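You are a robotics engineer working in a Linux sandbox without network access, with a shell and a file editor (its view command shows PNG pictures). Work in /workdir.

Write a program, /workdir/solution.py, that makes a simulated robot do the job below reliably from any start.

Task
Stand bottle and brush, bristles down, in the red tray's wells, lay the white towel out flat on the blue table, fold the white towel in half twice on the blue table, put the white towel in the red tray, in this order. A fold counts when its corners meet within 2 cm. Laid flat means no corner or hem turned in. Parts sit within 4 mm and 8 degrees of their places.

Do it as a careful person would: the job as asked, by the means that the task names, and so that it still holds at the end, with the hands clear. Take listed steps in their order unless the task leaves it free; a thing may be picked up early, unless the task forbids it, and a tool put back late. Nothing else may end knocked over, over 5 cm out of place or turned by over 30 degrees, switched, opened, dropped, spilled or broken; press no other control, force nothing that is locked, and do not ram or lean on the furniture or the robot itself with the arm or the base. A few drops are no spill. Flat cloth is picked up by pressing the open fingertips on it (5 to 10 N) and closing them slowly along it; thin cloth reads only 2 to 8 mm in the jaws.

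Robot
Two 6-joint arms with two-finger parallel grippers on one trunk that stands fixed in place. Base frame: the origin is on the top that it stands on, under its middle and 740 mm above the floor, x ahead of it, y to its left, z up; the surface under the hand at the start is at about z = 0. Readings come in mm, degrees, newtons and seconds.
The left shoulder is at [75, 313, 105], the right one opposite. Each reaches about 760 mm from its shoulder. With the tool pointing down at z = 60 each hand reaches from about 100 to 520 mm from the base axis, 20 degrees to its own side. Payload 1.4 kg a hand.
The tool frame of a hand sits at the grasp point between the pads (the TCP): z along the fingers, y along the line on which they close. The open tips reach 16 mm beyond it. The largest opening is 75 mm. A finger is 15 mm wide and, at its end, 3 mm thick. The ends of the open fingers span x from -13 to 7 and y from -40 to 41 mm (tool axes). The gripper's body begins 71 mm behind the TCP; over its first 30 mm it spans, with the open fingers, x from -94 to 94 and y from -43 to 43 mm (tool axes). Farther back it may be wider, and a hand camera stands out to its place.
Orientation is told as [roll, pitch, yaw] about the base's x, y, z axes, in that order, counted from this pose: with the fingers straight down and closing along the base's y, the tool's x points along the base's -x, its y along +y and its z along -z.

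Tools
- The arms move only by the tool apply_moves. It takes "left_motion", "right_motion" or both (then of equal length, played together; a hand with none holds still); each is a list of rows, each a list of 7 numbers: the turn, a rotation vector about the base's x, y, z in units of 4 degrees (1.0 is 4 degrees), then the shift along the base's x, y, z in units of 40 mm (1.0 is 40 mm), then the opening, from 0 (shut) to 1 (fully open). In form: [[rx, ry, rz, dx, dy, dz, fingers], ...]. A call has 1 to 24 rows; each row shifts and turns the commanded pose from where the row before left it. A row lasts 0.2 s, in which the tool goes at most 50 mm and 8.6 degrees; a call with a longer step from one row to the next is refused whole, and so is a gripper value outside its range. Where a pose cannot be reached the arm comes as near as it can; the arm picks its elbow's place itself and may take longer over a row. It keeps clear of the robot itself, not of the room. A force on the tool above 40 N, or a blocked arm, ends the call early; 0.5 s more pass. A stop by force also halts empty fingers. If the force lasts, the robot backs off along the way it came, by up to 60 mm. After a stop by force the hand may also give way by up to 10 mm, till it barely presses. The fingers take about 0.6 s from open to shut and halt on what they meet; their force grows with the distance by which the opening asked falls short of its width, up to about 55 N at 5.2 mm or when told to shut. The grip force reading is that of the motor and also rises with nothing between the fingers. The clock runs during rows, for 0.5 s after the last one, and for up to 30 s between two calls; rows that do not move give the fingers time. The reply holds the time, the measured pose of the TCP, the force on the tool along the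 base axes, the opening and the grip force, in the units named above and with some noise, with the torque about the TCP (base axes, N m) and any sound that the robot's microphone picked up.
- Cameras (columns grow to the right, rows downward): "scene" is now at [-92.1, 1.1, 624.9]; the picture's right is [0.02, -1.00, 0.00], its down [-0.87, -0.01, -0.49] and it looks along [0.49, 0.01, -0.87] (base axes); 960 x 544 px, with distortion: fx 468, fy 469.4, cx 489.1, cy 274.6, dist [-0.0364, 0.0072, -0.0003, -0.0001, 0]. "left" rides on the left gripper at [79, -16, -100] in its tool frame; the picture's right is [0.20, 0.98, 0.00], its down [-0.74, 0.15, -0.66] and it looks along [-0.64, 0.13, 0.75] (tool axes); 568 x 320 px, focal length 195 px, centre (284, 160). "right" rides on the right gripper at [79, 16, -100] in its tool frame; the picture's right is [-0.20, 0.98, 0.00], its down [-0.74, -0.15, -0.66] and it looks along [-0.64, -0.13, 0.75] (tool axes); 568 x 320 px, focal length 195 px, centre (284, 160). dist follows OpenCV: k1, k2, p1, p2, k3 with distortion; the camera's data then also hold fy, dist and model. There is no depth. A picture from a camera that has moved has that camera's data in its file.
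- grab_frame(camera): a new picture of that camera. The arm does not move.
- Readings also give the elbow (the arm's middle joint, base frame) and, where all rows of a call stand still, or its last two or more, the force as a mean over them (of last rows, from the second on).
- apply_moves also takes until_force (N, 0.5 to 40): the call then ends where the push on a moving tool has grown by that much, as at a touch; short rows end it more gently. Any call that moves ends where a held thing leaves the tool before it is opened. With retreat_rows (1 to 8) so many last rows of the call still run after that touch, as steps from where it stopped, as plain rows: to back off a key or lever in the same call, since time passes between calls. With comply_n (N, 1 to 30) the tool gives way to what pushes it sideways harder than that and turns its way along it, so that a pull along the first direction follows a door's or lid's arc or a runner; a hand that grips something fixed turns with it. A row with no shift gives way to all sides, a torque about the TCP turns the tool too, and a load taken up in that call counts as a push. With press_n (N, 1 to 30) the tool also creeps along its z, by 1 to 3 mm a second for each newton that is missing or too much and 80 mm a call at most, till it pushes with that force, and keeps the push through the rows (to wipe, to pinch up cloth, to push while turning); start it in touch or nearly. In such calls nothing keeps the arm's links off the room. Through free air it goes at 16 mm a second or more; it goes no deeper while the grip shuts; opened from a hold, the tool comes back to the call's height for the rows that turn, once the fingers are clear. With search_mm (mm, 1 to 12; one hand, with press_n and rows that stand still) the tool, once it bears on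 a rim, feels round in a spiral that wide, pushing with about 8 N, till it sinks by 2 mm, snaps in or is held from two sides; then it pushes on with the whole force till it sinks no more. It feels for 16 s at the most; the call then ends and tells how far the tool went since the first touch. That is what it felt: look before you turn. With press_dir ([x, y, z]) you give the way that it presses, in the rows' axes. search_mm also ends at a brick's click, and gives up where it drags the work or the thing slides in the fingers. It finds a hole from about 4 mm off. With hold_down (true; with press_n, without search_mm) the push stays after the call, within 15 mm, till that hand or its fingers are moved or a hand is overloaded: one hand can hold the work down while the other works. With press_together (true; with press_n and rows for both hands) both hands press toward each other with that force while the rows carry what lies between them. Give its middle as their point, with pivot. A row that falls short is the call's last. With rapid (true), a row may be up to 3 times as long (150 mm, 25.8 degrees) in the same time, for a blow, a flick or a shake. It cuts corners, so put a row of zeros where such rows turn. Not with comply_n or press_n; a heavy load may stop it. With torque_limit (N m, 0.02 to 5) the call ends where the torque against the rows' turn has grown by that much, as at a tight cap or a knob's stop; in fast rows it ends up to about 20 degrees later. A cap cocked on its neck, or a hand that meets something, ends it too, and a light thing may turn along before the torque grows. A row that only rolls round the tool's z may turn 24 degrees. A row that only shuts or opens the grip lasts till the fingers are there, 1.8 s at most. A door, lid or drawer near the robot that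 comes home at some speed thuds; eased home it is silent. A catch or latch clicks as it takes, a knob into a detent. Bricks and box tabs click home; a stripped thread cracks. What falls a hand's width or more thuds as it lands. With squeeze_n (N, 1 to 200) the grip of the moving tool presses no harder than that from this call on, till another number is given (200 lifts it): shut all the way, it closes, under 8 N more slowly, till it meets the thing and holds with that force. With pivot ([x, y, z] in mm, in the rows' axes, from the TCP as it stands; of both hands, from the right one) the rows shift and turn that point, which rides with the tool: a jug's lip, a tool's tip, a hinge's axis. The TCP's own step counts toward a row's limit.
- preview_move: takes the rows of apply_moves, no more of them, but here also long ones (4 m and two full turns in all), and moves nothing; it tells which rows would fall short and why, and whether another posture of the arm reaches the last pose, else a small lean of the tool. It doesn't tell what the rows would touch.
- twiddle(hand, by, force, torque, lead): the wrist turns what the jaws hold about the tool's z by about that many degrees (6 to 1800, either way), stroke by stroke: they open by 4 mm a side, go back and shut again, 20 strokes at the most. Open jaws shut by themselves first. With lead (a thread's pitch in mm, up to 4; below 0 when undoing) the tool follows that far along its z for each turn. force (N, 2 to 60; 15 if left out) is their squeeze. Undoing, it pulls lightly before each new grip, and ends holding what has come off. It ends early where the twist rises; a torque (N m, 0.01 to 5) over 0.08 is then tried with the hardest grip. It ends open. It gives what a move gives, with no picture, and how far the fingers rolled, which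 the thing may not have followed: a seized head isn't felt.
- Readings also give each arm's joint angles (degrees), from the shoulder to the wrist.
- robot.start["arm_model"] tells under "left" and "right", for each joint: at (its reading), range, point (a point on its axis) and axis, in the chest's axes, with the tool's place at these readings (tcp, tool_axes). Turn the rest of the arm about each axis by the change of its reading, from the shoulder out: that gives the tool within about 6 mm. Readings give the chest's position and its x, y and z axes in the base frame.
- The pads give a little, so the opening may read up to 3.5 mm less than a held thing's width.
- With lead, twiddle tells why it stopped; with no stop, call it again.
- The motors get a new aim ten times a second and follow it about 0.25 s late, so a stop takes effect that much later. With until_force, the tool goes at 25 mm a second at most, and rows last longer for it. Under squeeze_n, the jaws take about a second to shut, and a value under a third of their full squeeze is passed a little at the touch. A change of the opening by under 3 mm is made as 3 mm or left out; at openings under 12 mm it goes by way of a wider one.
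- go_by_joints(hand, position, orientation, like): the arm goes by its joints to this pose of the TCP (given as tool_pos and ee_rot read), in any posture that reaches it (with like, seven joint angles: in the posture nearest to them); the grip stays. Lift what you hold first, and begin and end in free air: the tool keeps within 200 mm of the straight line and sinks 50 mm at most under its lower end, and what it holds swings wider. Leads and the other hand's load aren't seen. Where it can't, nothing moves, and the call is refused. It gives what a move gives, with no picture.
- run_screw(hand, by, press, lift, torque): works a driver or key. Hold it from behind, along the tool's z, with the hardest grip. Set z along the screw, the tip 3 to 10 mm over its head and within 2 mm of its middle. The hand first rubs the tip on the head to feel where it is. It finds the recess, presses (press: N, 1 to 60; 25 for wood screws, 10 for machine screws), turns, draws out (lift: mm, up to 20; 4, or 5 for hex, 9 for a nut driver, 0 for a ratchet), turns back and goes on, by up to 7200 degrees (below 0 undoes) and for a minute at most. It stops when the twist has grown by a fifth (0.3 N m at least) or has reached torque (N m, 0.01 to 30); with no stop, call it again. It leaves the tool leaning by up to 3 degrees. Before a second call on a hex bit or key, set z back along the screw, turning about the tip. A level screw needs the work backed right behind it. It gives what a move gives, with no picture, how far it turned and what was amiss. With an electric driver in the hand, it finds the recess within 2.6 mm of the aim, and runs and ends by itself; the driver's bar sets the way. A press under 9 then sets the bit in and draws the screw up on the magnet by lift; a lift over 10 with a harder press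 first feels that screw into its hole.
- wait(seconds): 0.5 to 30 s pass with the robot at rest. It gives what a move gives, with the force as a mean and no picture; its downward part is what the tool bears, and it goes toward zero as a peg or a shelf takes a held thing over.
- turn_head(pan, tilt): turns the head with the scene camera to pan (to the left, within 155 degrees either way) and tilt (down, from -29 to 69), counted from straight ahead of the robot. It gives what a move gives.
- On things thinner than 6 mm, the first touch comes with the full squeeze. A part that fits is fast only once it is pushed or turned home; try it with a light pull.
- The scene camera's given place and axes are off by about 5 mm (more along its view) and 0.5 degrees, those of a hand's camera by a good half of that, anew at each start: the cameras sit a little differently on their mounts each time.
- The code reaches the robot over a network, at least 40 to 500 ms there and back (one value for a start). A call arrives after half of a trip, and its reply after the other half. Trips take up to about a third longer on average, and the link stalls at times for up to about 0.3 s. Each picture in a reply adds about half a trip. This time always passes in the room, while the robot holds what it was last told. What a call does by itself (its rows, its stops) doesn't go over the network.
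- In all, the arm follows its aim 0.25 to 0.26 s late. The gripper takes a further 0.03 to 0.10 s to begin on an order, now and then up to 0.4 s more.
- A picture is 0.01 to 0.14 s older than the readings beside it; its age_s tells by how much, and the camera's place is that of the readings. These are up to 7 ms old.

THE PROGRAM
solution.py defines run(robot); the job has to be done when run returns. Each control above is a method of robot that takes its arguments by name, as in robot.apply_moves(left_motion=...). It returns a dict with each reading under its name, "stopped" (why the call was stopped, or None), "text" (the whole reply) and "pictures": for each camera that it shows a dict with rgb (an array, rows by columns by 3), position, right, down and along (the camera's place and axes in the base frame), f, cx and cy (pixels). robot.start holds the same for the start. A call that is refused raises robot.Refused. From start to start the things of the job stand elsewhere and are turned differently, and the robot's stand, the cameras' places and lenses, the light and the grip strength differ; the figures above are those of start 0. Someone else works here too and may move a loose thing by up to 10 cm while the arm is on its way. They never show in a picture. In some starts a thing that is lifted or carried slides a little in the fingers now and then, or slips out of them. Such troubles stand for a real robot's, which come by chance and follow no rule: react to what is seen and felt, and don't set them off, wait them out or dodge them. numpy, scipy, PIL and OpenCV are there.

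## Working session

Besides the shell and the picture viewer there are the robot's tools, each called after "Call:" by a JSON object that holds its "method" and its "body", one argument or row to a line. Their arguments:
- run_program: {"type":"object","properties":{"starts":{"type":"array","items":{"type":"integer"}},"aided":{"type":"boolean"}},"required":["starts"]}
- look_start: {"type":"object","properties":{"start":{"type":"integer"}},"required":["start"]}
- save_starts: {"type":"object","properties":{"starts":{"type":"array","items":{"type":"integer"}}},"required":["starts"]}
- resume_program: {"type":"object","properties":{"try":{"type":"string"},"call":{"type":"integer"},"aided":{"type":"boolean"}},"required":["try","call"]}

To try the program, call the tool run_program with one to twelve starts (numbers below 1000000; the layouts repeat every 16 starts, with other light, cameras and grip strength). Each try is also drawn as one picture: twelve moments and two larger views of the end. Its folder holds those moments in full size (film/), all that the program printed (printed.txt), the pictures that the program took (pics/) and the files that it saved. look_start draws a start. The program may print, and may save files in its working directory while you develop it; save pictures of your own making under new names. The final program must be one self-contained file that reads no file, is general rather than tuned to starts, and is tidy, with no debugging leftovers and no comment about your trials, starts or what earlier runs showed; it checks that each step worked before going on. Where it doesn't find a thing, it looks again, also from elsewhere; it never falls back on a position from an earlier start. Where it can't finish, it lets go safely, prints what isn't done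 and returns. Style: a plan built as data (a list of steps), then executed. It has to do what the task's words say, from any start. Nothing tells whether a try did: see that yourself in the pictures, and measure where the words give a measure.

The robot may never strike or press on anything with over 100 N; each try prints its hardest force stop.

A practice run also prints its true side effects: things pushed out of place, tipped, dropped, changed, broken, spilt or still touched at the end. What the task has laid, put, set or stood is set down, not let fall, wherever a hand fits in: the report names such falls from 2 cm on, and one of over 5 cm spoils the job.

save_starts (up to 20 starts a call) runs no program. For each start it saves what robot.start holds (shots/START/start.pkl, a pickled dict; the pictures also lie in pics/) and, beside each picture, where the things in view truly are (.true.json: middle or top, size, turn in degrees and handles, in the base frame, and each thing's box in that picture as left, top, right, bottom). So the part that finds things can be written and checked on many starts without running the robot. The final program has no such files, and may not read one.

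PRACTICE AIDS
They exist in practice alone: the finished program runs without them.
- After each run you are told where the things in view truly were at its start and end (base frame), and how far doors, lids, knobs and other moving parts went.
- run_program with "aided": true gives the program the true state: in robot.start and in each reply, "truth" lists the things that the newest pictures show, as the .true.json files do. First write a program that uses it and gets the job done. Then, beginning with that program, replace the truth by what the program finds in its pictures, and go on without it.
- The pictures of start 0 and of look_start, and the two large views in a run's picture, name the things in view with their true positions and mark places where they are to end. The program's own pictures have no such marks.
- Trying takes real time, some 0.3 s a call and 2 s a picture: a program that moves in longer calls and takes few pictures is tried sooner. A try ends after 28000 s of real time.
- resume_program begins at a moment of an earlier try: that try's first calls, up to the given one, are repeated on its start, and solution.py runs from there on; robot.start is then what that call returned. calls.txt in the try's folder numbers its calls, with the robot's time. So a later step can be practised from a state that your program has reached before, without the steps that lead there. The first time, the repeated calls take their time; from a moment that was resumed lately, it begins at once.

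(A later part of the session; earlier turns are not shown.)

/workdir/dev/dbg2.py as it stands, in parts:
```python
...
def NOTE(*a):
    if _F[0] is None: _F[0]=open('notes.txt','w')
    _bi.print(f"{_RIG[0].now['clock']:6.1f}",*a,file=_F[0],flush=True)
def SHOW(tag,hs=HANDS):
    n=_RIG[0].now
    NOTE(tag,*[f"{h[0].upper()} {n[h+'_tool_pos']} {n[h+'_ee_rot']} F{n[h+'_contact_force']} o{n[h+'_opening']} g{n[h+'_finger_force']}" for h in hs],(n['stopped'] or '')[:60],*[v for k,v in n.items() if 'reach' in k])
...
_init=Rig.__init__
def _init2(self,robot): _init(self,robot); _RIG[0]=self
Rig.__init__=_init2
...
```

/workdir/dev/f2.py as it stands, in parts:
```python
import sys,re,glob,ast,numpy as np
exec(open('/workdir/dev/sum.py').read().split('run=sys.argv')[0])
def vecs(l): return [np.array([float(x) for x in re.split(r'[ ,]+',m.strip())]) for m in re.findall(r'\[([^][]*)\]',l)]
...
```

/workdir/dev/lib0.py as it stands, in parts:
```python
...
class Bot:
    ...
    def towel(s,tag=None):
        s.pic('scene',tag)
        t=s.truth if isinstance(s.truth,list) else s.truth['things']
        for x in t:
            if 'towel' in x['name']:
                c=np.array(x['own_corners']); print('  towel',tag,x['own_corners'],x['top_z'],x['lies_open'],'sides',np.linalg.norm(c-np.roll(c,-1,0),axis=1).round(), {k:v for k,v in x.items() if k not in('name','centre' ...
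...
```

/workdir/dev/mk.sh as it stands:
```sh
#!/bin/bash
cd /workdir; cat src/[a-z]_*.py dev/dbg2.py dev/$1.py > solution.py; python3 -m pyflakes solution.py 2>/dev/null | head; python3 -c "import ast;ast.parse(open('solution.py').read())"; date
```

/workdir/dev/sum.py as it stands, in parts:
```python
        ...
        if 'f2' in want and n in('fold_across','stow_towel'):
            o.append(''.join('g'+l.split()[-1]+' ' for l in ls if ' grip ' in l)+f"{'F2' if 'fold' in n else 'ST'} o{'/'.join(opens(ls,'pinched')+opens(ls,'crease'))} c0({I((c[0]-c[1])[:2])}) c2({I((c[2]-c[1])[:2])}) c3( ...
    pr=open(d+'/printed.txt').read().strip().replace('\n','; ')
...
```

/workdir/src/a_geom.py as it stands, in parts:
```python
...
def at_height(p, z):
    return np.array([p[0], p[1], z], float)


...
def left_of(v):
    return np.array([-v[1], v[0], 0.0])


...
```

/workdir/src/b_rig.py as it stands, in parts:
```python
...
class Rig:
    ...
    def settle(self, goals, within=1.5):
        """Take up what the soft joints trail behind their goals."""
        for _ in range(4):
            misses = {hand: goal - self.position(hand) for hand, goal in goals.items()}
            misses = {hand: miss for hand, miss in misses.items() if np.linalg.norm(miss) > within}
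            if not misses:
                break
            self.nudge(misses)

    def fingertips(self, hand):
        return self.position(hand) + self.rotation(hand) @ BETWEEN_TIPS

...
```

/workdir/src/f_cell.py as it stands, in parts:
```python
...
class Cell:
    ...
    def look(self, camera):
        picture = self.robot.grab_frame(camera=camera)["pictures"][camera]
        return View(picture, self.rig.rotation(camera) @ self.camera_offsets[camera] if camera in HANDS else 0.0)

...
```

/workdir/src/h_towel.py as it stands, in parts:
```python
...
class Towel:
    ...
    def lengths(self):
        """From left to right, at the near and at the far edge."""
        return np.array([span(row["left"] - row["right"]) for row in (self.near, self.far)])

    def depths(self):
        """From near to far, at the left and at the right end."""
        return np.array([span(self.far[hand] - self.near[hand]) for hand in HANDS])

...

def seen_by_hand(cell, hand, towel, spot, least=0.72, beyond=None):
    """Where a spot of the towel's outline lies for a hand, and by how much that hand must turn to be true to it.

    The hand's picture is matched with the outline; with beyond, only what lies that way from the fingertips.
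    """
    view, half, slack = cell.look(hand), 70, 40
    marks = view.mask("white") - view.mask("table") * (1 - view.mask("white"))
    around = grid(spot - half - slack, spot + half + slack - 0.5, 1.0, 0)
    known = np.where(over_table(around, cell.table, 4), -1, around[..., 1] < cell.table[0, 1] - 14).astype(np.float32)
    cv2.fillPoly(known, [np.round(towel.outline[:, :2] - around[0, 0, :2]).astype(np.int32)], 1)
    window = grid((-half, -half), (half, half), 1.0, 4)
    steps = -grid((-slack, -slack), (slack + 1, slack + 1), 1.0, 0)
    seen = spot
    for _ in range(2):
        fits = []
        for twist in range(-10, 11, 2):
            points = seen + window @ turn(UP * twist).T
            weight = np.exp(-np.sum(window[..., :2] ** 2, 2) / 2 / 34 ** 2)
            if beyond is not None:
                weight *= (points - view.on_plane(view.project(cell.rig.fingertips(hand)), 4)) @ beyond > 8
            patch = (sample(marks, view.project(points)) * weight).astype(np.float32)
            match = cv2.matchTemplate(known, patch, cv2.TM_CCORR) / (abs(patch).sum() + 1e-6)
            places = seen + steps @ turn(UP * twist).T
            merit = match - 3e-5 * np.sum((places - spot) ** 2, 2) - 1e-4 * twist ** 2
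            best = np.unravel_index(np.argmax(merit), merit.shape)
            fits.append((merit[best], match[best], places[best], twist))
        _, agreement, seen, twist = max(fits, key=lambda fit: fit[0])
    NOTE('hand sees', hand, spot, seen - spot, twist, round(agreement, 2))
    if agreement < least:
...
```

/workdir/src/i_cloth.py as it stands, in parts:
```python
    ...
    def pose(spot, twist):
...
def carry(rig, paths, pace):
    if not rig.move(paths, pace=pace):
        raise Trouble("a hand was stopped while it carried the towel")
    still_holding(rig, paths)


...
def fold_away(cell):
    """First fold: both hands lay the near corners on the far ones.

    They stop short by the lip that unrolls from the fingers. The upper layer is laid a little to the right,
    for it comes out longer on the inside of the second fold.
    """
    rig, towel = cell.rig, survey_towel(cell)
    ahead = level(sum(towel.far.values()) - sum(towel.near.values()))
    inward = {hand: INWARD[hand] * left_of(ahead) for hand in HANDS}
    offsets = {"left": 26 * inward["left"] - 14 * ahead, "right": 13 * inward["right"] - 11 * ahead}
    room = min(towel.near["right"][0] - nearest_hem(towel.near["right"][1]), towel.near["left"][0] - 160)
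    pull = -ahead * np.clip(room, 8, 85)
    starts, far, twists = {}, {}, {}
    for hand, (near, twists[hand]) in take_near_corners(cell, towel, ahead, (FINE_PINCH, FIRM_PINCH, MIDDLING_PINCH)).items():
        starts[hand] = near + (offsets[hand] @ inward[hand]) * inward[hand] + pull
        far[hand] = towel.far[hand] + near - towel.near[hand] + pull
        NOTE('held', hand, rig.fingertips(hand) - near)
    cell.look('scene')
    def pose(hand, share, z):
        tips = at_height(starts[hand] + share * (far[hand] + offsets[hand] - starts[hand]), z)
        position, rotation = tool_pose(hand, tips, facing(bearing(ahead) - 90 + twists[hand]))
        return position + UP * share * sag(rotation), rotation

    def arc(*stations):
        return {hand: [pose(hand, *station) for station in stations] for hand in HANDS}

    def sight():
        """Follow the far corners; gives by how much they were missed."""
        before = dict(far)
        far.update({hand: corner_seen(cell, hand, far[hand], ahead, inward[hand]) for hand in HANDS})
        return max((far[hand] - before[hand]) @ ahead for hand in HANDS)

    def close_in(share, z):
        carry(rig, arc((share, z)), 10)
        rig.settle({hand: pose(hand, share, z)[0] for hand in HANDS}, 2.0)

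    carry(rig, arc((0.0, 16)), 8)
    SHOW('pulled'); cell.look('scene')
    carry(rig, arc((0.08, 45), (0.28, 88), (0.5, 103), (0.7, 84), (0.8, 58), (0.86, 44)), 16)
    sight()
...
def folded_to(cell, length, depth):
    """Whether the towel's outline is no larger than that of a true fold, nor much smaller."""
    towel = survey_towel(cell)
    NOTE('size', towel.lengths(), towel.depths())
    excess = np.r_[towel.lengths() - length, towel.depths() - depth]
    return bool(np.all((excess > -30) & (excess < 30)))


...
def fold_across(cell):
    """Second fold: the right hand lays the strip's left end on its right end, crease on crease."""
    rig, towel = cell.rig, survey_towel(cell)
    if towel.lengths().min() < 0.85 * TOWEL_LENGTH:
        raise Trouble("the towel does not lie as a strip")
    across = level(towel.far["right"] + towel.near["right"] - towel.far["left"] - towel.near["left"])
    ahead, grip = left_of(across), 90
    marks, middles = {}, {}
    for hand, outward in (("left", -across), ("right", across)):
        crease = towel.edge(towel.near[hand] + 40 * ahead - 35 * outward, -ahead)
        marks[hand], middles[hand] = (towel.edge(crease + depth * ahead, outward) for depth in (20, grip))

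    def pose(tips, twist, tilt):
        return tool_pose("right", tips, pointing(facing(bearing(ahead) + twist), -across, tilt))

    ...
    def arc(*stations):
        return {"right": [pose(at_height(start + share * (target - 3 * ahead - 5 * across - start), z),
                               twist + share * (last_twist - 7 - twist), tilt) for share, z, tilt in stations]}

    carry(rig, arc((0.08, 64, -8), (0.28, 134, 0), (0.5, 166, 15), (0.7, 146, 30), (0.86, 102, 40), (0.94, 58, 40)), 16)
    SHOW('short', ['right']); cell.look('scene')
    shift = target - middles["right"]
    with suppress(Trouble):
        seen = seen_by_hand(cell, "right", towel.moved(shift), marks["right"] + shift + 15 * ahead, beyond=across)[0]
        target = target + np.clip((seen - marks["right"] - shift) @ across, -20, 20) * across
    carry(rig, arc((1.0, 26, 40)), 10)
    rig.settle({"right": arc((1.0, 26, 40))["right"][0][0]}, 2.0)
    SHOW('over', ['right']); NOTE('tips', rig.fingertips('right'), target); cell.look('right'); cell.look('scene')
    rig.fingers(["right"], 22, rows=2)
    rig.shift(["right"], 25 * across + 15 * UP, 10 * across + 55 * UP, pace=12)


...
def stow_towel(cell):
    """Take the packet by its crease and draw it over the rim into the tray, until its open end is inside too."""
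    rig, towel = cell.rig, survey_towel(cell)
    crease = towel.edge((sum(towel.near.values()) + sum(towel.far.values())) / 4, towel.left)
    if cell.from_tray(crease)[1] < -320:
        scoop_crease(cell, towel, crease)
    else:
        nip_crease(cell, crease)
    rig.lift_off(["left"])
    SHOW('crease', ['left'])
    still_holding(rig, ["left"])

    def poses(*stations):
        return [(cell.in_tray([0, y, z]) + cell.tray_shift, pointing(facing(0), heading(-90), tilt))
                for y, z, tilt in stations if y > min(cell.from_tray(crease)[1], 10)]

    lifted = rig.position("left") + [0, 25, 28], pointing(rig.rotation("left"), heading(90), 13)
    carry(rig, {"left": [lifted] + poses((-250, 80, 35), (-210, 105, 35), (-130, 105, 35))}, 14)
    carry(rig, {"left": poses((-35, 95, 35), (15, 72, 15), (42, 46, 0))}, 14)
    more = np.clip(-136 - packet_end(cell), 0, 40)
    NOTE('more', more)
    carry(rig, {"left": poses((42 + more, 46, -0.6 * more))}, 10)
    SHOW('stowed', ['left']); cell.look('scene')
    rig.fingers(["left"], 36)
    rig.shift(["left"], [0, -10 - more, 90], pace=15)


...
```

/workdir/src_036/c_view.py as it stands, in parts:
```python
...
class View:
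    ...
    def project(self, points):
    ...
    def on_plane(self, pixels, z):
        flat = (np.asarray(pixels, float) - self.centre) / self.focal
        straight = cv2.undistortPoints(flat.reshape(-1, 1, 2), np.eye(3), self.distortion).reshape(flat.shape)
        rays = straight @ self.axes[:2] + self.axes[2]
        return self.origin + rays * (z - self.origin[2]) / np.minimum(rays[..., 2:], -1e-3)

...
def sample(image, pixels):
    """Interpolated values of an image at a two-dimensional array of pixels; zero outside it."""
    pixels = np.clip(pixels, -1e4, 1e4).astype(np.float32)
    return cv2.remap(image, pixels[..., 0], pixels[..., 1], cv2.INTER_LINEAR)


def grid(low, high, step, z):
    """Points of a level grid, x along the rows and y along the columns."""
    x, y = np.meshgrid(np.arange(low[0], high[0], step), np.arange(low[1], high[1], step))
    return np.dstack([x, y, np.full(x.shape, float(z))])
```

```bash
cd /workdir && cp -r src src_043 && python3 - <<'EOF'
p='src/i_cloth.py'; s=open(p).read()
s=s.replace('{"left": 26 * inward["left"] - 14 * ahead, "right": 13 * inward["right"] - 11 * ahead}','{"left": 27 * inward["left"] - 10 * ahead, "right": 10 * inward["right"] - 7 * ahead}')
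old=s[s.index("    def arc(*stations):\n        return {\"right\": [pose(at_height(start"):s.index("    SHOW('over', ['right'])")]
new='''    def arc(*stations):
        return {"right": [pose(at_height(start + share * (target - 4 * ahead - start), z),
                               twist + share * (last_twist - 7 - twist), tilt) for share, z, tilt in stations]}

    carry(rig, arc((0.08, 64, -8), (0.28, 134, 0), (0.5, 166, 15), (0.7, 146, 30), (0.86, 102, 40), (0.94, 58, 40)), 16)
    SHOW('short', ['right']); cell.look('scene'); cell.look('right')
    target = target - 12 * across
    for _ in range(4):
        carry(rig, arc((1.0, 26, 40)), 10)
        rig.settle({"right": arc((1.0, 26, 40))["right"][0][0]}, 2.0)
        short = end_beyond_fingers(cell, across) - 7
        NOTE('short by', short)
        if abs(short) < 3:
            break
        target = target + across * short
'''
s=s.replace(old,new)
s=s.replace('ahead, grip = left_of(across), 90','ahead, grip = left_of(across), 80')
s=s.replace('''    carry(rig, {"left": [lifted] + poses((-250, 80, 35), (-210, 105, 35), (-130, 105, 35))}, 14)
    carry(rig, {"left": poses((-35, 95, 35), (15, 72, 15), (42, 46, 0))}, 14)''','''    top = (135, 175)[VAR[0] % 2]; NOTE('top', top)
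    carry(rig, {"left": [lifted] + poses((-250, top - 50, 35), (-180, top - 10, 30), (-80, top, 30))}, 14)
    carry(rig, {"left": poses((-20, 0.8 * top, 30), (20, 0.3 * top + 35, 15), (42, 46, 0))}, 14)''')
open(p,'w').write(s)
p='src/h_towel.py'; s=open(p).read()
s=s.replace('''def seen_by_hand(cell, hand, towel, spot, least=0.72, beyond=None):
    """Where a spot of the towel's outline lies for a hand, and by how much that hand must turn to be true to it.

    The hand's picture is matched with the outline; with beyond, only what lies that way from the fingertips.
    """''','''def end_beyond_fingers(cell, across):
    """How far the cloth under the right hand's fingertips reaches beyond them."""
    view, steps = cell.look("right"), np.arange(-8, 45, 0.5)
    points = at_height(cell.rig.fingertips("right"), 8) + steps[:, None, None] * across \\
        - np.arange(4, 14)[:, None] * left_of(across)
    bare = np.mean(sample(view.red - view.blue, view.project(points)) < 0.25, 1) > 0.5
    return steps[bare].min() if bare.any() else None


def seen_by_hand(cell, hand, towel, spot, least=0.72):
    """Where a spot of the towel's outline lies for a hand, and by how much that hand must turn to be true to it."""''')
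s=s.replace('''            weight = np.exp(-np.sum(window[..., :2] ** 2, 2) / 2 / 34 ** 2)
            if beyond is not None:
                weight *= (points - view.on_plane(view.project(cell.rig.fingertips(hand)), 4)) @ beyond > 8
''','')
s=s.replace('''    steps = -grid((-slack''','''    weight = np.exp(-np.sum(window[..., :2] ** 2, 2) / 2 / 34 ** 2)
    steps = -grid((-slack''')
open(p,'w').write(s)
p='src/i_cloth.py'; s=open(p).read()
s=s.replace('''    for _ in range(4):
        carry(rig, arc((1.0, 26, 40)), 10)
        rig.settle({"right": arc((1.0, 26, 40))["right"][0][0]}, 2.0)
        short = end_beyond_fingers(cell, across) - 7
        NOTE('short by', short)
        if abs(short) < 3:
            break
        target = target + across * short
''','''    for attempt in range(4):
        carry(rig, arc((1.0, 26, 40)), 10)
        rig.settle({"right": arc((1.0, 26, 40))["right"][0][0]}, 2.0)
        beyond = end_beyond_fingers(cell, across)
        step = 16 * (attempt == 0) if beyond is None else beyond - 7
        NOTE('beyond', beyond)
        if abs(step) < 2.5:
            break
        target = target + across * step
''')
s=s.replace('''    excess = np.r_[towel.lengths() - length, towel.depths() - depth]
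    return bool(np.all((excess > -30) & (excess < 30)))''','''    excess = np.r_[towel.lengths() - length, towel.depths() - depth]
    return bool(np.all((excess > -30) & (excess < 42)))''')
open(p,'w').write(s)
s=open('dev/dbg2.py').read()
s=s.replace("def _init2(self,robot): _init(self,robot); _RIG[0]=self","VAR=[0]\ndef _init2(self,robot): _init(self,robot); _RIG[0]=self; VAR[0]=int(np.asarray(robot.start['pictures']['scene']['rgb'],np.int64).sum()%997)")
open('dev/dbg2.py','w').write(s)
s=open('dev/sum.py').read()
s=s.replace("""''.join('g'+l.split()[-1]+' ' for l in ls if ' grip ' in l)""","""''.join(l.split()[1][0]+l.split()[2]+' ' for l in ls if l.split()[1] in('grip','top','beyond'))""")
open('dev/sum.py','w').write(s)
EOF
bash dev/mk.sh p4
```

```text
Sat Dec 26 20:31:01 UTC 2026
```

Call:
{"method": "run_program", "body": {
  "starts": [80,81,82,84,85,86,87,88,90,91,94,95],
  "aided": true
}}

```text
start 80: the program ran to its end; ended at 395 s after 240 calls; force stops 0; side effects: none; picture: runs/044_start80/film.png
truly, at the start (base frame, mm): green spotter bottle middle [471.0, 396.0, 62.0], turned 180.0 degrees; tamping brush middle [511.0, 201.0, 53.0], turned -144.0 degrees; white towel middle [343.0, -215.0, 9.0], its own corners [[350.0, -307.0, 9.0], [555.0, -96.0, 18.0], [234.0, -71.0, 3.0], [179.0, -355.0, 3.0]], 67% lying open; blue table top [265.0, 10.0, 0.0], turned -90.0 degrees; red tray top [265.0, 168.0, 4.0], turned 90.0 degrees; red tray middle [265.0, 200.0, 18.0], turned 90.0 degrees; red carpet disc middle [291.0, -570.0, 24.0], turned 90.0 degrees; blue carpet disc middle [237.0, -570.0, 24.0], turned 90.0 degrees; clear press plate middle [255.0, 830.0, 20.0], turned 90.0 degrees; disc stand middle [210.0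, -570.0, 9.0], turned 90.0 degrees; clear press plate middle [165.0, 830.0, 20.0], turned 90.0 degrees; green carpet disc middle [183.0, -570.0, 24.0], turned 90.0 degrees; plate board middle [165.0, 830.0, 9.0], turned 90.0 degrees; clear press plate middle [75.0, 830.0, 20.0], turned 90.0 degrees; collecting vial middle [300.0, -665.0, 28.0], turned 90.0 degrees; yellow carpet disc middle [129.0, -570.0, 24.0], turned 90.0 degrees
truly, at the end (base frame, mm): green spotter bottle middle [221.0, 331.0, 66.0], turned -147.0 degrees; tamping brush middle [311.0, 331.0, 57.0], turned -90.0 degrees; white towel middle [264.0, 169.0, 17.0], its own corners [[337.0, 72.0, 12.0], [341.0, 79.0, 7.0], [330.0, 76.0, 25.0], [335.0, 55.0, 9.0]], 28% lying open; blue table top [265.0, 10.0, 0.0], turned -90.0 degrees; red tray top [265.0, 168.0, 4.0], turned 90.0 degrees; white extractor lid middle [65.0, -745.0, 21.0], turned 90.0 degrees; leaflet middle [-109.0, -870.0, 133.0], turned 90.0 degrees; collecting vial middle [144.0, -665.0, 28.0], turned 90.0 degrees; clear press plate middle [75.0, 830.0, 20.0], turned 90.0 degrees; collecting vial middle [196.0, -665.0, 28.0], turned 90.0 degrees; residue extractor middle [222.0, -860.0, 46.0], turned 90.0 degrees; yellow carpet disc middle [129.0, -570.0, 24.0], turned 90.0 degrees; plate board middle [165.0, 830.0, 9.0], turned 90.0 degrees; collecting vial middle [248.0, -665.0, 28.0], turned 90.0 degrees; green carpet disc middle [183.0, -570.0, 24.0], turned 90.0 degrees; disc stand middle [210.0, -570.0, 9.0], turned 90.0 degrees

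start 81: the program ran to its end; ended at 550 s after 291 calls; force stops 0; side effects: none; picture: runs/044_start81/film.png
truly, at the start (base frame, mm): green spotter bottle middle [452.0, 267.0, 62.0], turned 42.0 degrees; tamping brush middle [479.0, 104.0, 53.0], turned 165.0 degrees; white towel middle [327.0, -183.0, 9.0], its own corners [[318.0, -276.0, 9.0], [557.0, -104.0, 18.0], [245.0, -23.0, 3.0], [141.0, -293.0, 3.0]], 67% lying open; blue table top [265.0, 10.0, 0.0], turned -90.0 degrees; red tray top [265.0, 168.0, 4.0], turned 90.0 degrees; red tray middle [265.0, 200.0, 18.0], turned 90.0 degrees; red carpet disc middle [291.0, -570.0, 24.0], turned 90.0 degrees; blue carpet disc middle [237.0, -570.0, 24.0], turned 90.0 degrees; disc stand middle [210.0, -570.0, 9.0], turned 90.0 degrees; green carpet disc middle [183.0, -570.0, 24.0], turned 90.0 degrees; clear press plate middle [255.0, 830.0, 20.0], turned 90.0 degrees; clear press plate middle [165.0, 830.0, 20.0], turned 90.0 degrees; plate board middle [165.0, 830.0, 9.0], turned 90.0 degrees; collecting vial middle [300.0, -665.0, 28.0], turned 90.0 degrees; yellow carpet disc middle [129.0, -570.0, 24.0], turned 90.0 degrees; clear press plate middle [75.0, 830.0, 20.0], turned 90.0 degrees
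truly, at the end (base frame, mm): green spotter bottle middle [220.0, 331.0, 66.0], turned 2.0 degrees; tamping brush middle [311.0, 332.0, 57.0], turned -90.0 degrees; white towel middle [261.0, 173.0, 16.0], its own corners [[334.0, 76.0, 12.0], [334.0, 79.0, 7.0], [338.0, 78.0, 28.0], [335.0, 72.0, 18.0]], 28% lying open; blue table top [265.0, 10.0, 0.0], turned -90.0 degrees; red tray top [265.0, 168.0, 4.0], turned 90.0 degrees; white extractor lid middle [65.0, -745.0, 21.0], turned 90.0 degrees; leaflet middle [-109.0, -870.0, 133.0], turned 90.0 degrees; collecting vial middle [144.0, -665.0, 28.0], turned 90.0 degrees; collecting vial middle [196.0, -665.0, 28.0], turned 90.0 degrees; clear press plate middle [75.0, 830.0, 20.0], turned 90.0 degrees; residue extractor middle [222.0, -860.0, 46.0], turned 90.0 degrees; yellow carpet disc middle [129.0, -570.0, 24.0], turned 90.0 degrees; collecting vial middle [248.0, -665.0, 28.0], turned 90.0 degrees; green carpet disc middle [183.0, -570.0, 24.0], turned 90.0 degrees; plate board middle [165.0, 830.0, 9.0], turned 90.0 degrees; disc stand middle [210.0, -570.0, 9.0], turned 90.0 degrees
check failed: lay the towel out flat

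start 82: the program ran to its end; ended at 468 s after 304 calls; force stops 0; side effects: none; picture: runs/044_start82/film.png
truly, at the start (base frame, mm): green spotter bottle middle [456.0, 115.0, 62.0], turned 118.0 degrees; tamping brush middle [476.0, 297.0, 53.0], turned 25.0 degrees; white towel middle [354.0, -200.0, 9.0], its own corners [[397.0, -282.0, 9.0], [503.0, -8.0, 18.0], [198.0, -110.0, 3.0], [258.0, -394.0, 3.0]], 67% lying open; blue table top [265.0, 10.0, 0.0], turned -90.0 degrees; red tray top [265.0, 168.0, 4.0], turned 90.0 degrees; red tray middle [265.0, 200.0, 18.0], turned 90.0 degrees; red carpet disc middle [291.0, -570.0, 24.0], turned 90.0 degrees; blue carpet disc middle [237.0, -570.0, 24.0], turned 90.0 degrees; disc stand middle [210.0, -570.0, 9.0], turned 90.0 degrees; green carpet disc middle [183.0, -570.0, 24.0], turned 90.0 degrees; collecting vial middle [300.0, -665.0, 28.0], turned 90.0 degrees; yellow carpet disc middle [129.0, -570.0, 24.0], turned 90.0 degrees; collecting vial middle [248.0, -665.0, 28.0], turned 90.0 degrees; collecting vial middle [196.0, -665.0, 28.0], turned 90.0 degrees
truly, at the end (base frame, mm): green spotter bottle middle [221.0, 332.0, 66.0], turned 100.0 degrees; tamping brush middle [311.0, 330.0, 57.0], turned 90.0 degrees; white towel middle [266.0, 170.0, 17.0], its own corners [[344.0, 62.0, 13.0], [336.0, 68.0, 7.0], [339.0, 82.0, 25.0], [336.0, 68.0, 18.0]], 26% lying open; blue table top [265.0, 10.0, 0.0], turned -90.0 degrees; red tray top [265.0, 168.0, 4.0], turned 90.0 degrees; white extractor lid middle [65.0, -745.0, 21.0], turned 90.0 degrees; collecting vial middle [144.0, -665.0, 28.0], turned 90.0 degrees; leaflet middle [-109.0, -870.0, 133.0],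 turned 90.0 degrees; collecting vial middle [196.0, -665.0, 28.0], turned 90.0 degrees; yellow carpet disc middle [129.0, -570.0, 24.0], turned 90.0 degrees; residue extractor middle [222.0, -860.0, 46.0], turned 90.0 degrees; collecting vial middle [248.0, -665.0, 28.0], turned 90.0 degrees; green carpet disc middle [183.0, -570.0, 24.0], turned 90.0 degrees; plate board middle [165.0, 830.0, 9.0], turned 90.0 degrees; disc stand middle [210.0, -570.0, 9.0], turned 90.0 degrees; blue carpet disc middle [237.0, -570.0, 24.0], turned 90.0 degrees
stand the bottle in its well: the bottle was stopped on its way
check failed: stand the bottle in its well

start 84: the program ran to its end; ended at 593 s after 356 calls; force stops 0; side effects: none; picture: runs/044_start84/film.png
truly, at the start (base frame, mm): green spotter bottle middle [413.0, 335.0, 62.0], turned -110.0 degrees; tamping brush middle [459.0, 2.0, 53.0], turned 8.0 degrees; white towel middle [270.0, -149.0, 9.0], its own corners [[302.0, -236.0, 9.0], [442.0, 22.0, 19.0], [127.0, -39.0, 3.0], [149.0, -328.0, 3.0]], 67% lying open; blue table top [265.0, 10.0, 0.0], turned -90.0 degrees; red tray top [265.0, 168.0, 4.0], turned 90.0 degrees; red tray middle [265.0, 200.0, 18.0], turned 90.0 degrees; red carpet disc middle [291.0, -570.0, 24.0], turned 90.0 degrees; blue carpet disc middle [237.0, -570.0, 24.0], turned 90.0 degrees; disc stand middle [210.0, -570.0, 9.0], turned 90.0 degrees; green carpet disc middle [183.0, -570.0, 24.0], turned 90.0 degrees; clear press plate middle [255.0, 830.0, 20.0], turned 90.0 degrees; clear press plate middle [165.0, 830.0, 20.0], turned 90.0 degrees; plate board middle [165.0, 830.0, 9.0], turned 90.0 degrees; collecting vial middle [300.0, -665.0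, 28.0], turned 90.0 degrees; yellow carpet disc middle [129.0, -570.0, 24.0], turned 90.0 degrees; collecting vial middle [248.0, -665.0, 28.0], turned 90.0 degrees
truly, at the end (base frame, mm): green spotter bottle middle [221.0, 331.0, 66.0], turned -70.0 degrees; tamping brush middle [311.0, 331.0, 57.0], turned 91.0 degrees; white towel middle [253.0, 171.0, 17.0], its own corners [[329.0, 66.0, 13.0], [326.0, 75.0, 7.0], [333.0, 86.0, 27.0], [336.0, 87.0, 15.0]], 27% lying open; blue table top [265.0, 10.0, 0.0], turned -90.0 degrees; red tray top [265.0, 168.0, 4.0], turned 90.0 degrees; white extractor lid middle [65.0, -745.0, 21.0], turned 90.0 degrees; leaflet middle [-109.0, -870.0, 133.0], turned 90.0 degrees; collecting vial middle [144.0, -665.0, 28.0], turned 90.0 degrees; collecting vial middle [196.0, -665.0, 28.0], turned 90.0 degrees; residue extractor middle [222.0, -860.0, 46.0], turned 90.0 degrees; yellow carpet disc middle [129.0, -570.0, 24.0], turned 90.0 degrees; collecting vial middle [248.0, -665.0, 28.0], turned 90.0 degrees; plate board middle [165.0, 830.0, 9.0], turned 90.0 degrees; green carpet disc middle [183.0, -570.0, 24.0], turned 90.0 degrees; disc stand middle [210.0, -570.0, 9.0], turned 90.0 degrees; blue carpet disc middle [237.0, -570.0, 24.0], turned 90.0 degrees
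check failed: lay the towel out flat
check failed: lay the towel out flat
check failed: lay the towel out flat

start 85: the program ran to its end; ended at 424 s after 254 calls; force stops 0; side effects: none; picture: runs/044_start85/film.png
truly, at the start (base frame, mm): green spotter bottle middle [493.0, -15.0, 62.0], turned -85.0 degrees; tamping brush middle [527.0, 221.0, 53.0], turned -32.0 degrees; white towel middle [319.0, -284.0, 9.0], its own corners [[321.0, -377.0, 9.0], [538.0, -178.0, 18.0], [219.0, -135.0, 3.0], [147.0, -416.0, 3.0]], 67% lying open; blue table top [265.0, -40.0, 0.0], turned -90.0 degrees; red tray top [265.0, 118.0, 4.0], turned 90.0 degrees; red tray middle [265.0, 150.0, 18.0], turned 90.0 degrees; red carpet disc middle [291.0, -620.0, 24.0], turned 90.0 degrees; blue carpet disc middle [237.0, -620.0, 24.0], turned 90.0 degrees; disc stand middle [210.0, -620.0, 9.0], turned 90.0 degrees; green carpet disc middle [183.0, -620.0, 24.0], turned 90.0 degrees; yellow carpet disc middle [129.0, -620.0, 24.0], turned 90.0 degrees; collecting vial middle [300.0, -715.0, 28.0], turned 90.0 degrees
truly, at the end (base frame, mm): green spotter bottle middle [220.0, 281.0, 66.0], turned -113.0 degrees; tamping brush middle [310.0, 281.0, 57.0], turned -90.0 degrees; white towel middle [257.0, 120.0, 17.0], its own corners [[322.0, 11.0, 12.0], [310.0, 13.0, 7.0], [320.0, 19.0, 30.0], [319.0, 9.0, 17.0]], 27% lying open; blue table top [265.0, -40.0, 0.0], turned -90.0 degrees; red tray top [265.0, 117.0, 4.0], turned 90.0 degrees; white extractor lid middle [65.0, -795.0, 21.0], turned 90.0 degrees; collecting vial middle [144.0, -715.0, 28.0], turned 90.0 degrees; clear press plate middle [75.0, 780.0, 20.0], turned 90.0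 degrees; leaflet middle [-109.0, -920.0, 133.0], turned 90.0 degrees; collecting vial middle [196.0, -715.0, 28.0], turned 90.0 degrees; yellow carpet disc middle [129.0, -620.0, 24.0], turned 90.0 degrees; plate board middle [165.0, 780.0, 9.0], turned 90.0 degrees; green carpet disc middle [183.0, -620.0, 24.0], turned 90.0 degrees; collecting vial middle [248.0, -715.0, 28.0], turned 90.0 degrees; residue extractor middle [222.0, -910.0, 46.0], turned 90.0 degrees; disc stand middle [210.0, -620.0, 9.0], turned 90.0 degrees

start 86: the program ran to its end; ended at 114 s after 75 calls; force stops 0; side effects: none; picture: runs/044_start86/film.png
truly, at the start (base frame, mm): green spotter bottle middle [431.0, 157.0, 62.0], turned 112.0 degrees; tamping brush middle [498.0, 232.0, 53.0], turned -131.0 degrees; white towel middle [336.0, -199.0, 9.0], its own corners [[324.0, -291.0, 9.0], [569.0, -129.0, 18.0], [260.0, -36.0, 3.0], [146.0, -302.0, 3.0]], 67% lying open; blue table top [265.0, 10.0, 0.0], turned -90.0 degrees; red tray top [265.0, 168.0, 4.0], turned 90.0 degrees; red tray middle [265.0, 200.0, 18.0], turned 90.0 degrees; red carpet disc middle [291.0, -570.0, 24.0], turned 90.0 degrees; blue carpet disc middle [237.0, -570.0, 24.0], turned 90.0 degrees; disc stand middle [210.0, -570.0, 9.0], turned 90.0 degrees; green carpet disc middle [183.0, -570.0, 24.0], turned 90.0 degrees; collecting vial middle [300.0, -665.0, 28.0], turned 90.0 degrees; yellow carpet disc middle [129.0, -570.0, 24.0], turned 90.0 degrees; collecting vial middle [248.0, -665.0, 28.0], turned 90.0 degrees; collecting vial middle [196.0, -665.0, 28.0], turned 90.0 degrees
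truly, at the end (base frame, mm): green spotter bottle middle [276.0, 217.0, 23.0], turned -179.0 degrees; tamping brush middle [498.0, 232.0, 53.0], turned -131.0 degrees; white towel middle [336.0, -199.0, 9.0], its own corners [[324.0, -291.0, 9.0], [569.0, -129.0, 18.0], [260.0, -36.0, 3.0], [146.0, -302.0, 3.0]], 67% lying open; blue table top [265.0, 10.0, 0.0], turned -90.0 degrees; red tray top [265.0, 168.0, 4.0], turned 90.0 degrees
stand the bottle in its well: the bottle was stopped on its way
check failed: stand the bottle in its well
stand the bottle in its well: the bottle is not to be seen
check failed: stand the bottle in its well
stand the bottle in its well: the bottle is not to be seen
check failed: stand the bottle in its well
stand the bottle in its well: the bottle is not to be seen
check failed: stand the bottle in its well
stand the bottle in its well: the bottle is not to be seen
check failed: stand the bottle in its well
Not done: stand the bottle in its well; stand the brush in its well; lay the towel out flat; fold the towel in half; draw the folded towel in line with the tray; fold the towel in half again; put the towel in the tray

start 87: the program ran to its end; ended at 512 s after 290 calls; force stops 0; side effects: none; picture: runs/044_start87/film.png
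truly, at the start (base frame, mm): green spotter bottle middle [450.0, 3.0, 62.0], turned 151.0 degrees; tamping brush middle [516.0, 230.0, 53.0], turned -33.0 degrees; white towel middle [265.0, -324.0, 9.0], its own corners [[280.0, -415.0, 9.0], [468.0, -189.0, 18.0], [146.0, -188.0, 3.0], [112.0, -476.0, 3.0]], 67% lying open; blue table top [265.0, -90.0, 0.0], turned -90.0 degrees; red tray top [265.0, 68.0, 4.0], turned 90.0 degrees; red tray middle [265.0, 100.0, 18.0], turned 90.0 degrees; red carpet disc middle [291.0, -670.0, 24.0], turned 90.0 degrees; blue carpet disc middle [237.0, -670.0, 24.0], turned 90.0 degrees; disc stand middle [210.0, -670.0, 9.0], turned 90.0 degrees; green carpet disc middle [183.0, -670.0, 24.0], turned 90.0 degrees
truly, at the end (base frame, mm): green spotter bottle middle [220.0, 232.0, 66.0], turned 112.0 degrees; tamping brush middle [311.0, 231.0, 57.0], turned -88.0 degrees; white towel middle [250.0, 64.0, 17.0], its own corners [[316.0, -44.0, 11.0], [318.0, -33.0, 7.0], [316.0, -32.0, 27.0], [321.0, -38.0, 17.0]], 27% lying open; blue table top [265.0, -90.0, 0.0], turned -90.0 degrees; red tray top [265.0, 68.0, 4.0], turned 90.0 degrees; clear press plate middle [75.0, 730.0, 20.0], turned 90.0 degrees; white extractor lid middle [65.0, -845.0, 21.0], turned 90.0 degrees; collecting vial middle [144.0, -765.0, 28.0], turned 90.0 degrees; plate board middle [165.0, 730.0, 9.0], turned 90.0 degrees; yellow carpet disc middle [129.0, -670.0, 24.0], turned 90.0 degrees; collecting vial middle [196.0, -765.0, 28.0], turned 90.0 degrees; green carpet disc middle [183.0, -670.0, 24.0], turned 90.0 degrees; leaflet middle [-109.0, -970.0, 133.0], turned 90.0 degrees; clear press plate middle [255.0, 730.0, 20.0], turned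 90.0 degrees; collecting vial middle [248.0, -765.0, 28.0], turned 90.0 degrees; disc stand middle [210.0, -670.0, 9.0], turned 90.0 degrees

start 88: the program ran to its end; ended at 395 s after 277 calls; force stops 0; side effects: none; picture: runs/044_start88/film.png
truly, at the start (base frame, mm): green spotter bottle middle [464.0, 70.0, 62.0], turned -161.0 degrees; tamping brush middle [482.0, 248.0, 53.0], turned 1.0 degrees; white towel middle [281.0, -312.0, 9.0], its own corners [[329.0, -391.0, 9.0], [418.0, -111.0, 18.0], [119.0, -232.0, 3.0], [197.0, -511.0, 3.0]], 66% lying open; blue table top [265.0, -90.0, 0.0], turned -90.0 degrees; red tray top [265.0, 68.0, 4.0], turned 90.0 degrees; red tray middle [265.0, 100.0, 18.0], turned 90.0 degrees; red carpet disc middle [291.0, -670.0, 24.0], turned 90.0 degrees; blue carpet disc middle [237.0, -670.0, 24.0], turned 90.0 degrees; disc stand middle [210.0, -670.0, 9.0], turned 90.0 degrees; green carpet disc middle [183.0, -670.0, 24.0], turned 90.0 degrees
truly, at the end (base frame, mm): green spotter bottle middle [219.0, 231.0, 66.0], turned -119.0 degrees; tamping brush middle [311.0, 231.0, 57.0], turned 89.0 degrees; white towel middle [246.0, 62.0, 17.0], its own corners [[327.0, -39.0, 12.0], [331.0, -26.0, 7.0], [327.0, -20.0, 27.0], [331.0, -22.0, 18.0]], 27% lying open; blue table top [265.0, -90.0, 0.0], turned -90.0 degrees; red tray top [265.0, 68.0, 4.0], turned 90.0 degrees; clear press plate middle [75.0, 730.0, 20.0], turned 90.0 degrees; collecting vial middle [144.0, -765.0, 28.0], turned 90.0 degrees; white extractor lid middle [65.0, -845.0, 21.0], turned 90.0 degrees; yellow carpet disc middle [129.0, -670.0, 24.0], turned 90.0 degrees; plate board middle [165.0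, 730.0, 9.0], turned 90.0 degrees; collecting vial middle [196.0, -765.0, 28.0], turned 90.0 degrees; green carpet disc middle [183.0, -670.0, 24.0], turned 90.0 degrees; disc stand middle [210.0, -670.0, 9.0], turned 90.0 degrees; collecting vial middle [248.0, -765.0, 28.0], turned 90.0 degrees; blue carpet disc middle [237.0, -670.0, 24.0], turned 90.0 degrees; leaflet middle [-109.0, -970.0, 133.0], turned 90.0 degrees

start 90: the program ran to its end; ended at 611 s after 411 calls; force stops 0; side effects: none; picture: runs/044_start90/film.png
truly, at the start (base frame, mm): green spotter bottle middle [436.0, 232.0, 62.0], turned 79.0 degrees; tamping brush middle [416.0, 381.0, 53.0], turned 150.0 degrees; white towel middle [277.0, -216.0, 9.0], its own corners [[331.0, -292.0, 9.0], [397.0, -5.0, 18.0], [109.0, -149.0, 3.0], [209.0, -421.0, 3.0]], 67% lying open; blue table top [265.0, 10.0, 0.0], turned -90.0 degrees; red tray top [265.0, 168.0, 4.0], turned 90.0 degrees; red tray middle [265.0, 200.0, 18.0], turned 90.0 degrees; red carpet disc middle [291.0, -570.0, 24.0], turned 90.0 degrees; blue carpet disc middle [237.0, -570.0, 24.0], turned 90.0 degrees; clear press plate middle [255.0, 830.0, 20.0], turned 90.0 degrees; disc stand middle [210.0, -570.0, 9.0], turned 90.0 degrees; clear press plate middle [165.0, 830.0, 20.0], turned 90.0 degrees; plate board middle [165.0, 830.0, 9.0], turned 90.0 degrees; green carpet disc middle [183.0, -570.0, 24.0], turned 90.0 degrees; clear press plate middle [75.0, 830.0, 20.0], turned 90.0 degrees; collecting vial middle [300.0, -665.0, 28.0], turned 90.0 degrees; yellow carpet disc middle [129.0, -570.0, 24.0], turned 90.0 degrees
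truly, at the end (base frame, mm): green spotter bottle middle [232.0, 329.0, 66.0], turned 45.0 degrees; tamping brush middle [321.0, 327.0, 57.0], turned 88.0 degrees; white towel middle [269.0, 167.0, 16.0], its own corners [[330.0, 67.0, 12.0], [333.0, 69.0, 7.0], [328.0, 57.0, 26.0], [330.0, 52.0, 11.0]], 28% lying open; blue table top [265.0, 10.0, 0.0], turned -90.0 degrees; red tray top [271.0, 165.0, 4.0], turned 88.0 degrees; white extractor lid middle [65.0, -745.0, 21.0], turned 90.0 degrees; collecting vial middle [144.0, -665.0, 28.0], turned 90.0 degrees; leaflet middle [-109.0, -870.0, 133.0], turned 90.0 degrees; collecting vial middle [196.0, -665.0, 28.0], turned 90.0 degrees; clear press plate middle [75.0, 830.0, 20.0], turned 90.0 degrees; residue extractor middle [222.0, -860.0, 46.0], turned 90.0 degrees; yellow carpet disc middle [129.0, -570.0, 24.0], turned 90.0 degrees; collecting vial middle [248.0, -665.0, 28.0], turned 90.0 degrees; green carpet disc middle [183.0, -570.0, 24.0], turned 90.0 degrees; plate board middle [165.0, 830.0, 9.0], turned 90.0 degrees; disc stand middle [210.0, -570.0, 9.0], turned 90.0 degrees
check failed: lay the towel out flat
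check failed: lay the towel out flat
check failed: lay the towel out flat
check failed: lay the towel out flat

start 91: the program ran to its end; ended at 427 s after 282 calls; force stops 0; side effects: none; picture: runs/044_start91/film.png
truly, at the start (base frame, mm): green spotter bottle middle [423.0, 241.0, 62.0], turned -60.0 degrees; tamping brush middle [512.0, 304.0, 53.0], turned 76.0 degrees; white towel middle [294.0, -281.0, 9.0], its own corners [[349.0, -356.0, 9.0], [411.0, -68.0, 18.0], [125.0, -217.0, 3.0], [230.0, -487.0, 3.0]], 67% lying open; blue table top [265.0, -40.0, 0.0], turned -90.0 degrees; red tray top [265.0, 118.0, 4.0], turned 90.0 degrees; red tray middle [265.0, 150.0, 18.0], turned 90.0 degrees; red carpet disc middle [291.0, -620.0, 24.0], turned 90.0 degrees; blue carpet disc middle [237.0, -620.0, 24.0], turned 90.0 degrees; disc stand middle [210.0, -620.0, 9.0], turned 90.0 degrees; green carpet disc middle [183.0, -620.0, 24.0], turned 90.0 degrees; yellow carpet disc middle [129.0, -620.0, 24.0], turned 90.0 degrees; collecting vial middle [300.0, -715.0, 28.0], turned 90.0 degrees
truly, at the end (base frame, mm): green spotter bottle middle [221.0, 281.0, 66.0], turned -25.0 degrees; tamping brush middle [311.0, 281.0, 57.0], turned 91.0 degrees; white towel middle [258.0, 126.0, 16.0], its own corners [[322.0, 11.0, 13.0], [316.0, 20.0, 7.0], [321.0, 30.0, 28.0], [325.0, 18.0, 18.0]], 27% lying open; blue table top [265.0, -40.0, 0.0], turned -90.0 degrees; red tray top [265.0, 118.0, 4.0], turned 90.0 degrees; white extractor lid middle [65.0, -795.0, 21.0], turned 90.0 degrees; clear press plate middle [75.0, 780.0, 20.0], turned 90.0 degrees; collecting vial middle [144.0, -715.0, 28.0], turned 90.0 degrees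; leaflet middle [-109.0, -920.0, 133.0], turned 90.0 degrees; yellow carpet disc middle [129.0, -620.0, 24.0], turned 90.0 degrees; collecting vial middle [196.0, -715.0, 28.0], turned 90.0 degrees; plate board middle [165.0, 780.0, 9.0], turned 90.0 degrees; green carpet disc middle [183.0, -620.0, 24.0], turned 90.0 degrees; collecting vial middle [248.0, -715.0, 28.0], turned 90.0 degrees; clear press plate middle [255.0, 780.0, 20.0], turned 90.0 degrees; residue extractor middle [222.0, -910.0, 46.0], turned 90.0 degrees

start 94: the program ran to its end; ended at 324 s after 213 calls; force stops 0; side effects: none; picture: runs/044_start94/film.png
truly, at the start (base frame, mm): green spotter bottle middle [414.0, 442.0, 62.0], turned -119.0 degrees; tamping brush middle [508.0, 315.0, 53.0], turned 20.0 degrees; white towel middle [238.0, -129.0, 9.0], its own corners [[279.0, -212.0, 9.0], [391.0, 60.0, 18.0], [83.0, -36.0, 3.0], [138.0, -321.0, 3.0]], 67% lying open; blue table top [265.0, 60.0, 0.0], turned -90.0 degrees; red tray top [265.0, 218.0, 4.0], turned 90.0 degrees; red carpet disc middle [291.0, -520.0, 24.0], turned 90.0 degrees; red tray middle [265.0, 250.0, 18.0], turned 90.0 degrees; blue carpet disc middle [237.0, -520.0, 24.0], turned 90.0 degrees; disc stand middle [210.0, -520.0, 9.0], turned 90.0 degrees; green carpet disc middle [183.0, -520.0, 24.0], turned 90.0 degrees; collecting vial middle [300.0, -615.0, 28.0], turned 90.0 degrees; yellow carpet disc middle [129.0, -520.0, 24.0], turned 90.0 degrees; collecting vial middle [248.0, -615.0, 28.0], turned 90.0 degrees; clear press plate middle [165.0, 880.0, 20.0], turned 90.0 degrees; clear press plate middle [255.0, 880.0, 20.0], turned 90.0 degrees; plate board middle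 [165.0, 880.0, 9.0], turned 90.0 degrees
truly, at the end (base frame, mm): green spotter bottle middle [220.0, 381.0, 66.0], turned -79.0 degrees; tamping brush middle [311.0, 381.0, 57.0], turned 90.0 degrees; white towel middle [358.0, -175.0, 3.0], its own corners [[187.0, -376.0, 3.0], [483.0, -400.0, 3.0], [514.0, 19.0, 3.0], [224.0, 42.0, 6.0]], 100% lying open; blue table top [265.0, 60.0, 0.0], turned -90.0 degrees; red tray top [265.0, 218.0, 4.0], turned 90.0 degrees; leaflet middle [-109.0, -820.0, 133.0], turned 90.0 degrees; white extractor lid middle [65.0, -695.0, 21.0], turned 90.0 degrees; residue extractor middle [222.0, -810.0, 46.0], turned 90.0 degrees; collecting vial middle [196.0, -615.0, 28.0], turned 90.0 degrees; collecting vial middle [248.0, -615.0, 28.0], turned 90.0 degrees; green carpet disc middle [183.0, -520.0, 24.0], turned 90.0 degrees; collecting vial middle [300.0, -615.0, 28.0], turned 90.0 degrees; disc stand middle [210.0, -520.0, 9.0], turned 90.0 degrees; blue carpet disc middle [237.0, -520.0, 24.0], turned 90.0 degrees; red carpet disc middle [291.0, -520.0, 24.0], turned 90.0 degrees
check failed: lay the towel out flat
fold the towel in half: a hand was stopped while it carried the towel
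check failed: fold the towel in half
fold the towel in half: an arm was stopped on its way
check failed: fold the towel in half
fold the towel in half: an arm was stopped on its way
check failed: fold the towel in half
Not done: fold the towel in half; draw the folded towel in line with the tray; fold the towel in half again; put the towel in the tray

start 95: the program ran to its end; ended at 415 s after 255 calls; force stops 0; side effects: none; picture: runs/044_start95/film.png
truly, at the start (base frame, mm): green spotter bottle middle [537.0, 229.0, 62.0], turned -44.0 degrees; tamping brush middle [499.0, 307.0, 53.0], turned 177.0 degrees; white towel middle [246.0, -147.0, 9.0], its own corners [[295.0, -226.0, 9.0], [380.0, 56.0, 18.0], [83.0, -69.0, 3.0], [165.0, -348.0, 3.0]], 67% lying open; blue table top [265.0, 110.0, 0.0], turned -90.0 degrees; red tray top [265.0, 268.0, 4.0], turned 90.0 degrees; red tray middle [265.0, 300.0, 18.0], turned 90.0 degrees; red carpet disc middle [291.0, -470.0, 24.0], turned 90.0 degrees; disc stand middle [210.0, -470.0, 9.0], turned 90.0 degrees; green carpet disc middle [183.0, -470.0, 24.0], turned 90.0 degrees; collecting vial middle [300.0, -565.0, 28.0], turned 90.0 degrees; collecting vial middle [248.0, -565.0, 28.0], turned 90.0 degrees; yellow carpet disc middle [129.0, -470.0, 24.0], turned 90.0 degrees; collecting vial middle [196.0, -565.0, 28.0], turned 90.0 degrees; collecting vial middle [144.0, -565.0, 28.0], turned 90.0 degrees
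truly, at the end (base frame, mm): green spotter bottle middle [221.0, 432.0, 66.0], turned -51.0 degrees; tamping brush middle [309.0, 431.0, 57.0], turned -90.0 degrees; white towel middle [260.0, 265.0, 16.0], its own corners [[345.0, 164.0, 17.0], [348.0, 176.0, 7.0], [325.0, 170.0, 24.0], [327.0, 175.0, 18.0]], 28% lying open; blue table top [265.0, 110.0, 0.0], turned -90.0 degrees; red tray top [265.0, 268.0, 4.0], turned 90.0 degrees; leaflet middle [-109.0, -770.0, 133.0], turned 90.0 degrees; white extractor lid middle [65.0, -645.0, 21.0], turned 90.0 degrees; residue extractor middle [222.0, -760.0, 46.0], turned 90.0 degrees; collecting vial middle [144.0, -565.0, 28.0], turned 90.0 degrees; collecting vial middle [196.0, -565.0, 28.0], turned 90.0 degrees; collecting vial middle [248.0, -565.0, 28.0], turned 90.0 degrees; yellow carpet disc middle [129.0, -470.0, 24.0], turned 90.0 degrees; green carpet disc middle [183.0, -470.0, 24.0], turned 90.0 degrees; collecting vial middle [300.0, -565.0, 28.0], turned 90.0 degrees; disc stand middle [210.0, -470.0, 9.0], turned 90.0 degrees; blue carpet disc middle [237.0, -470.0, 24.0], turned 90.0 degrees
```

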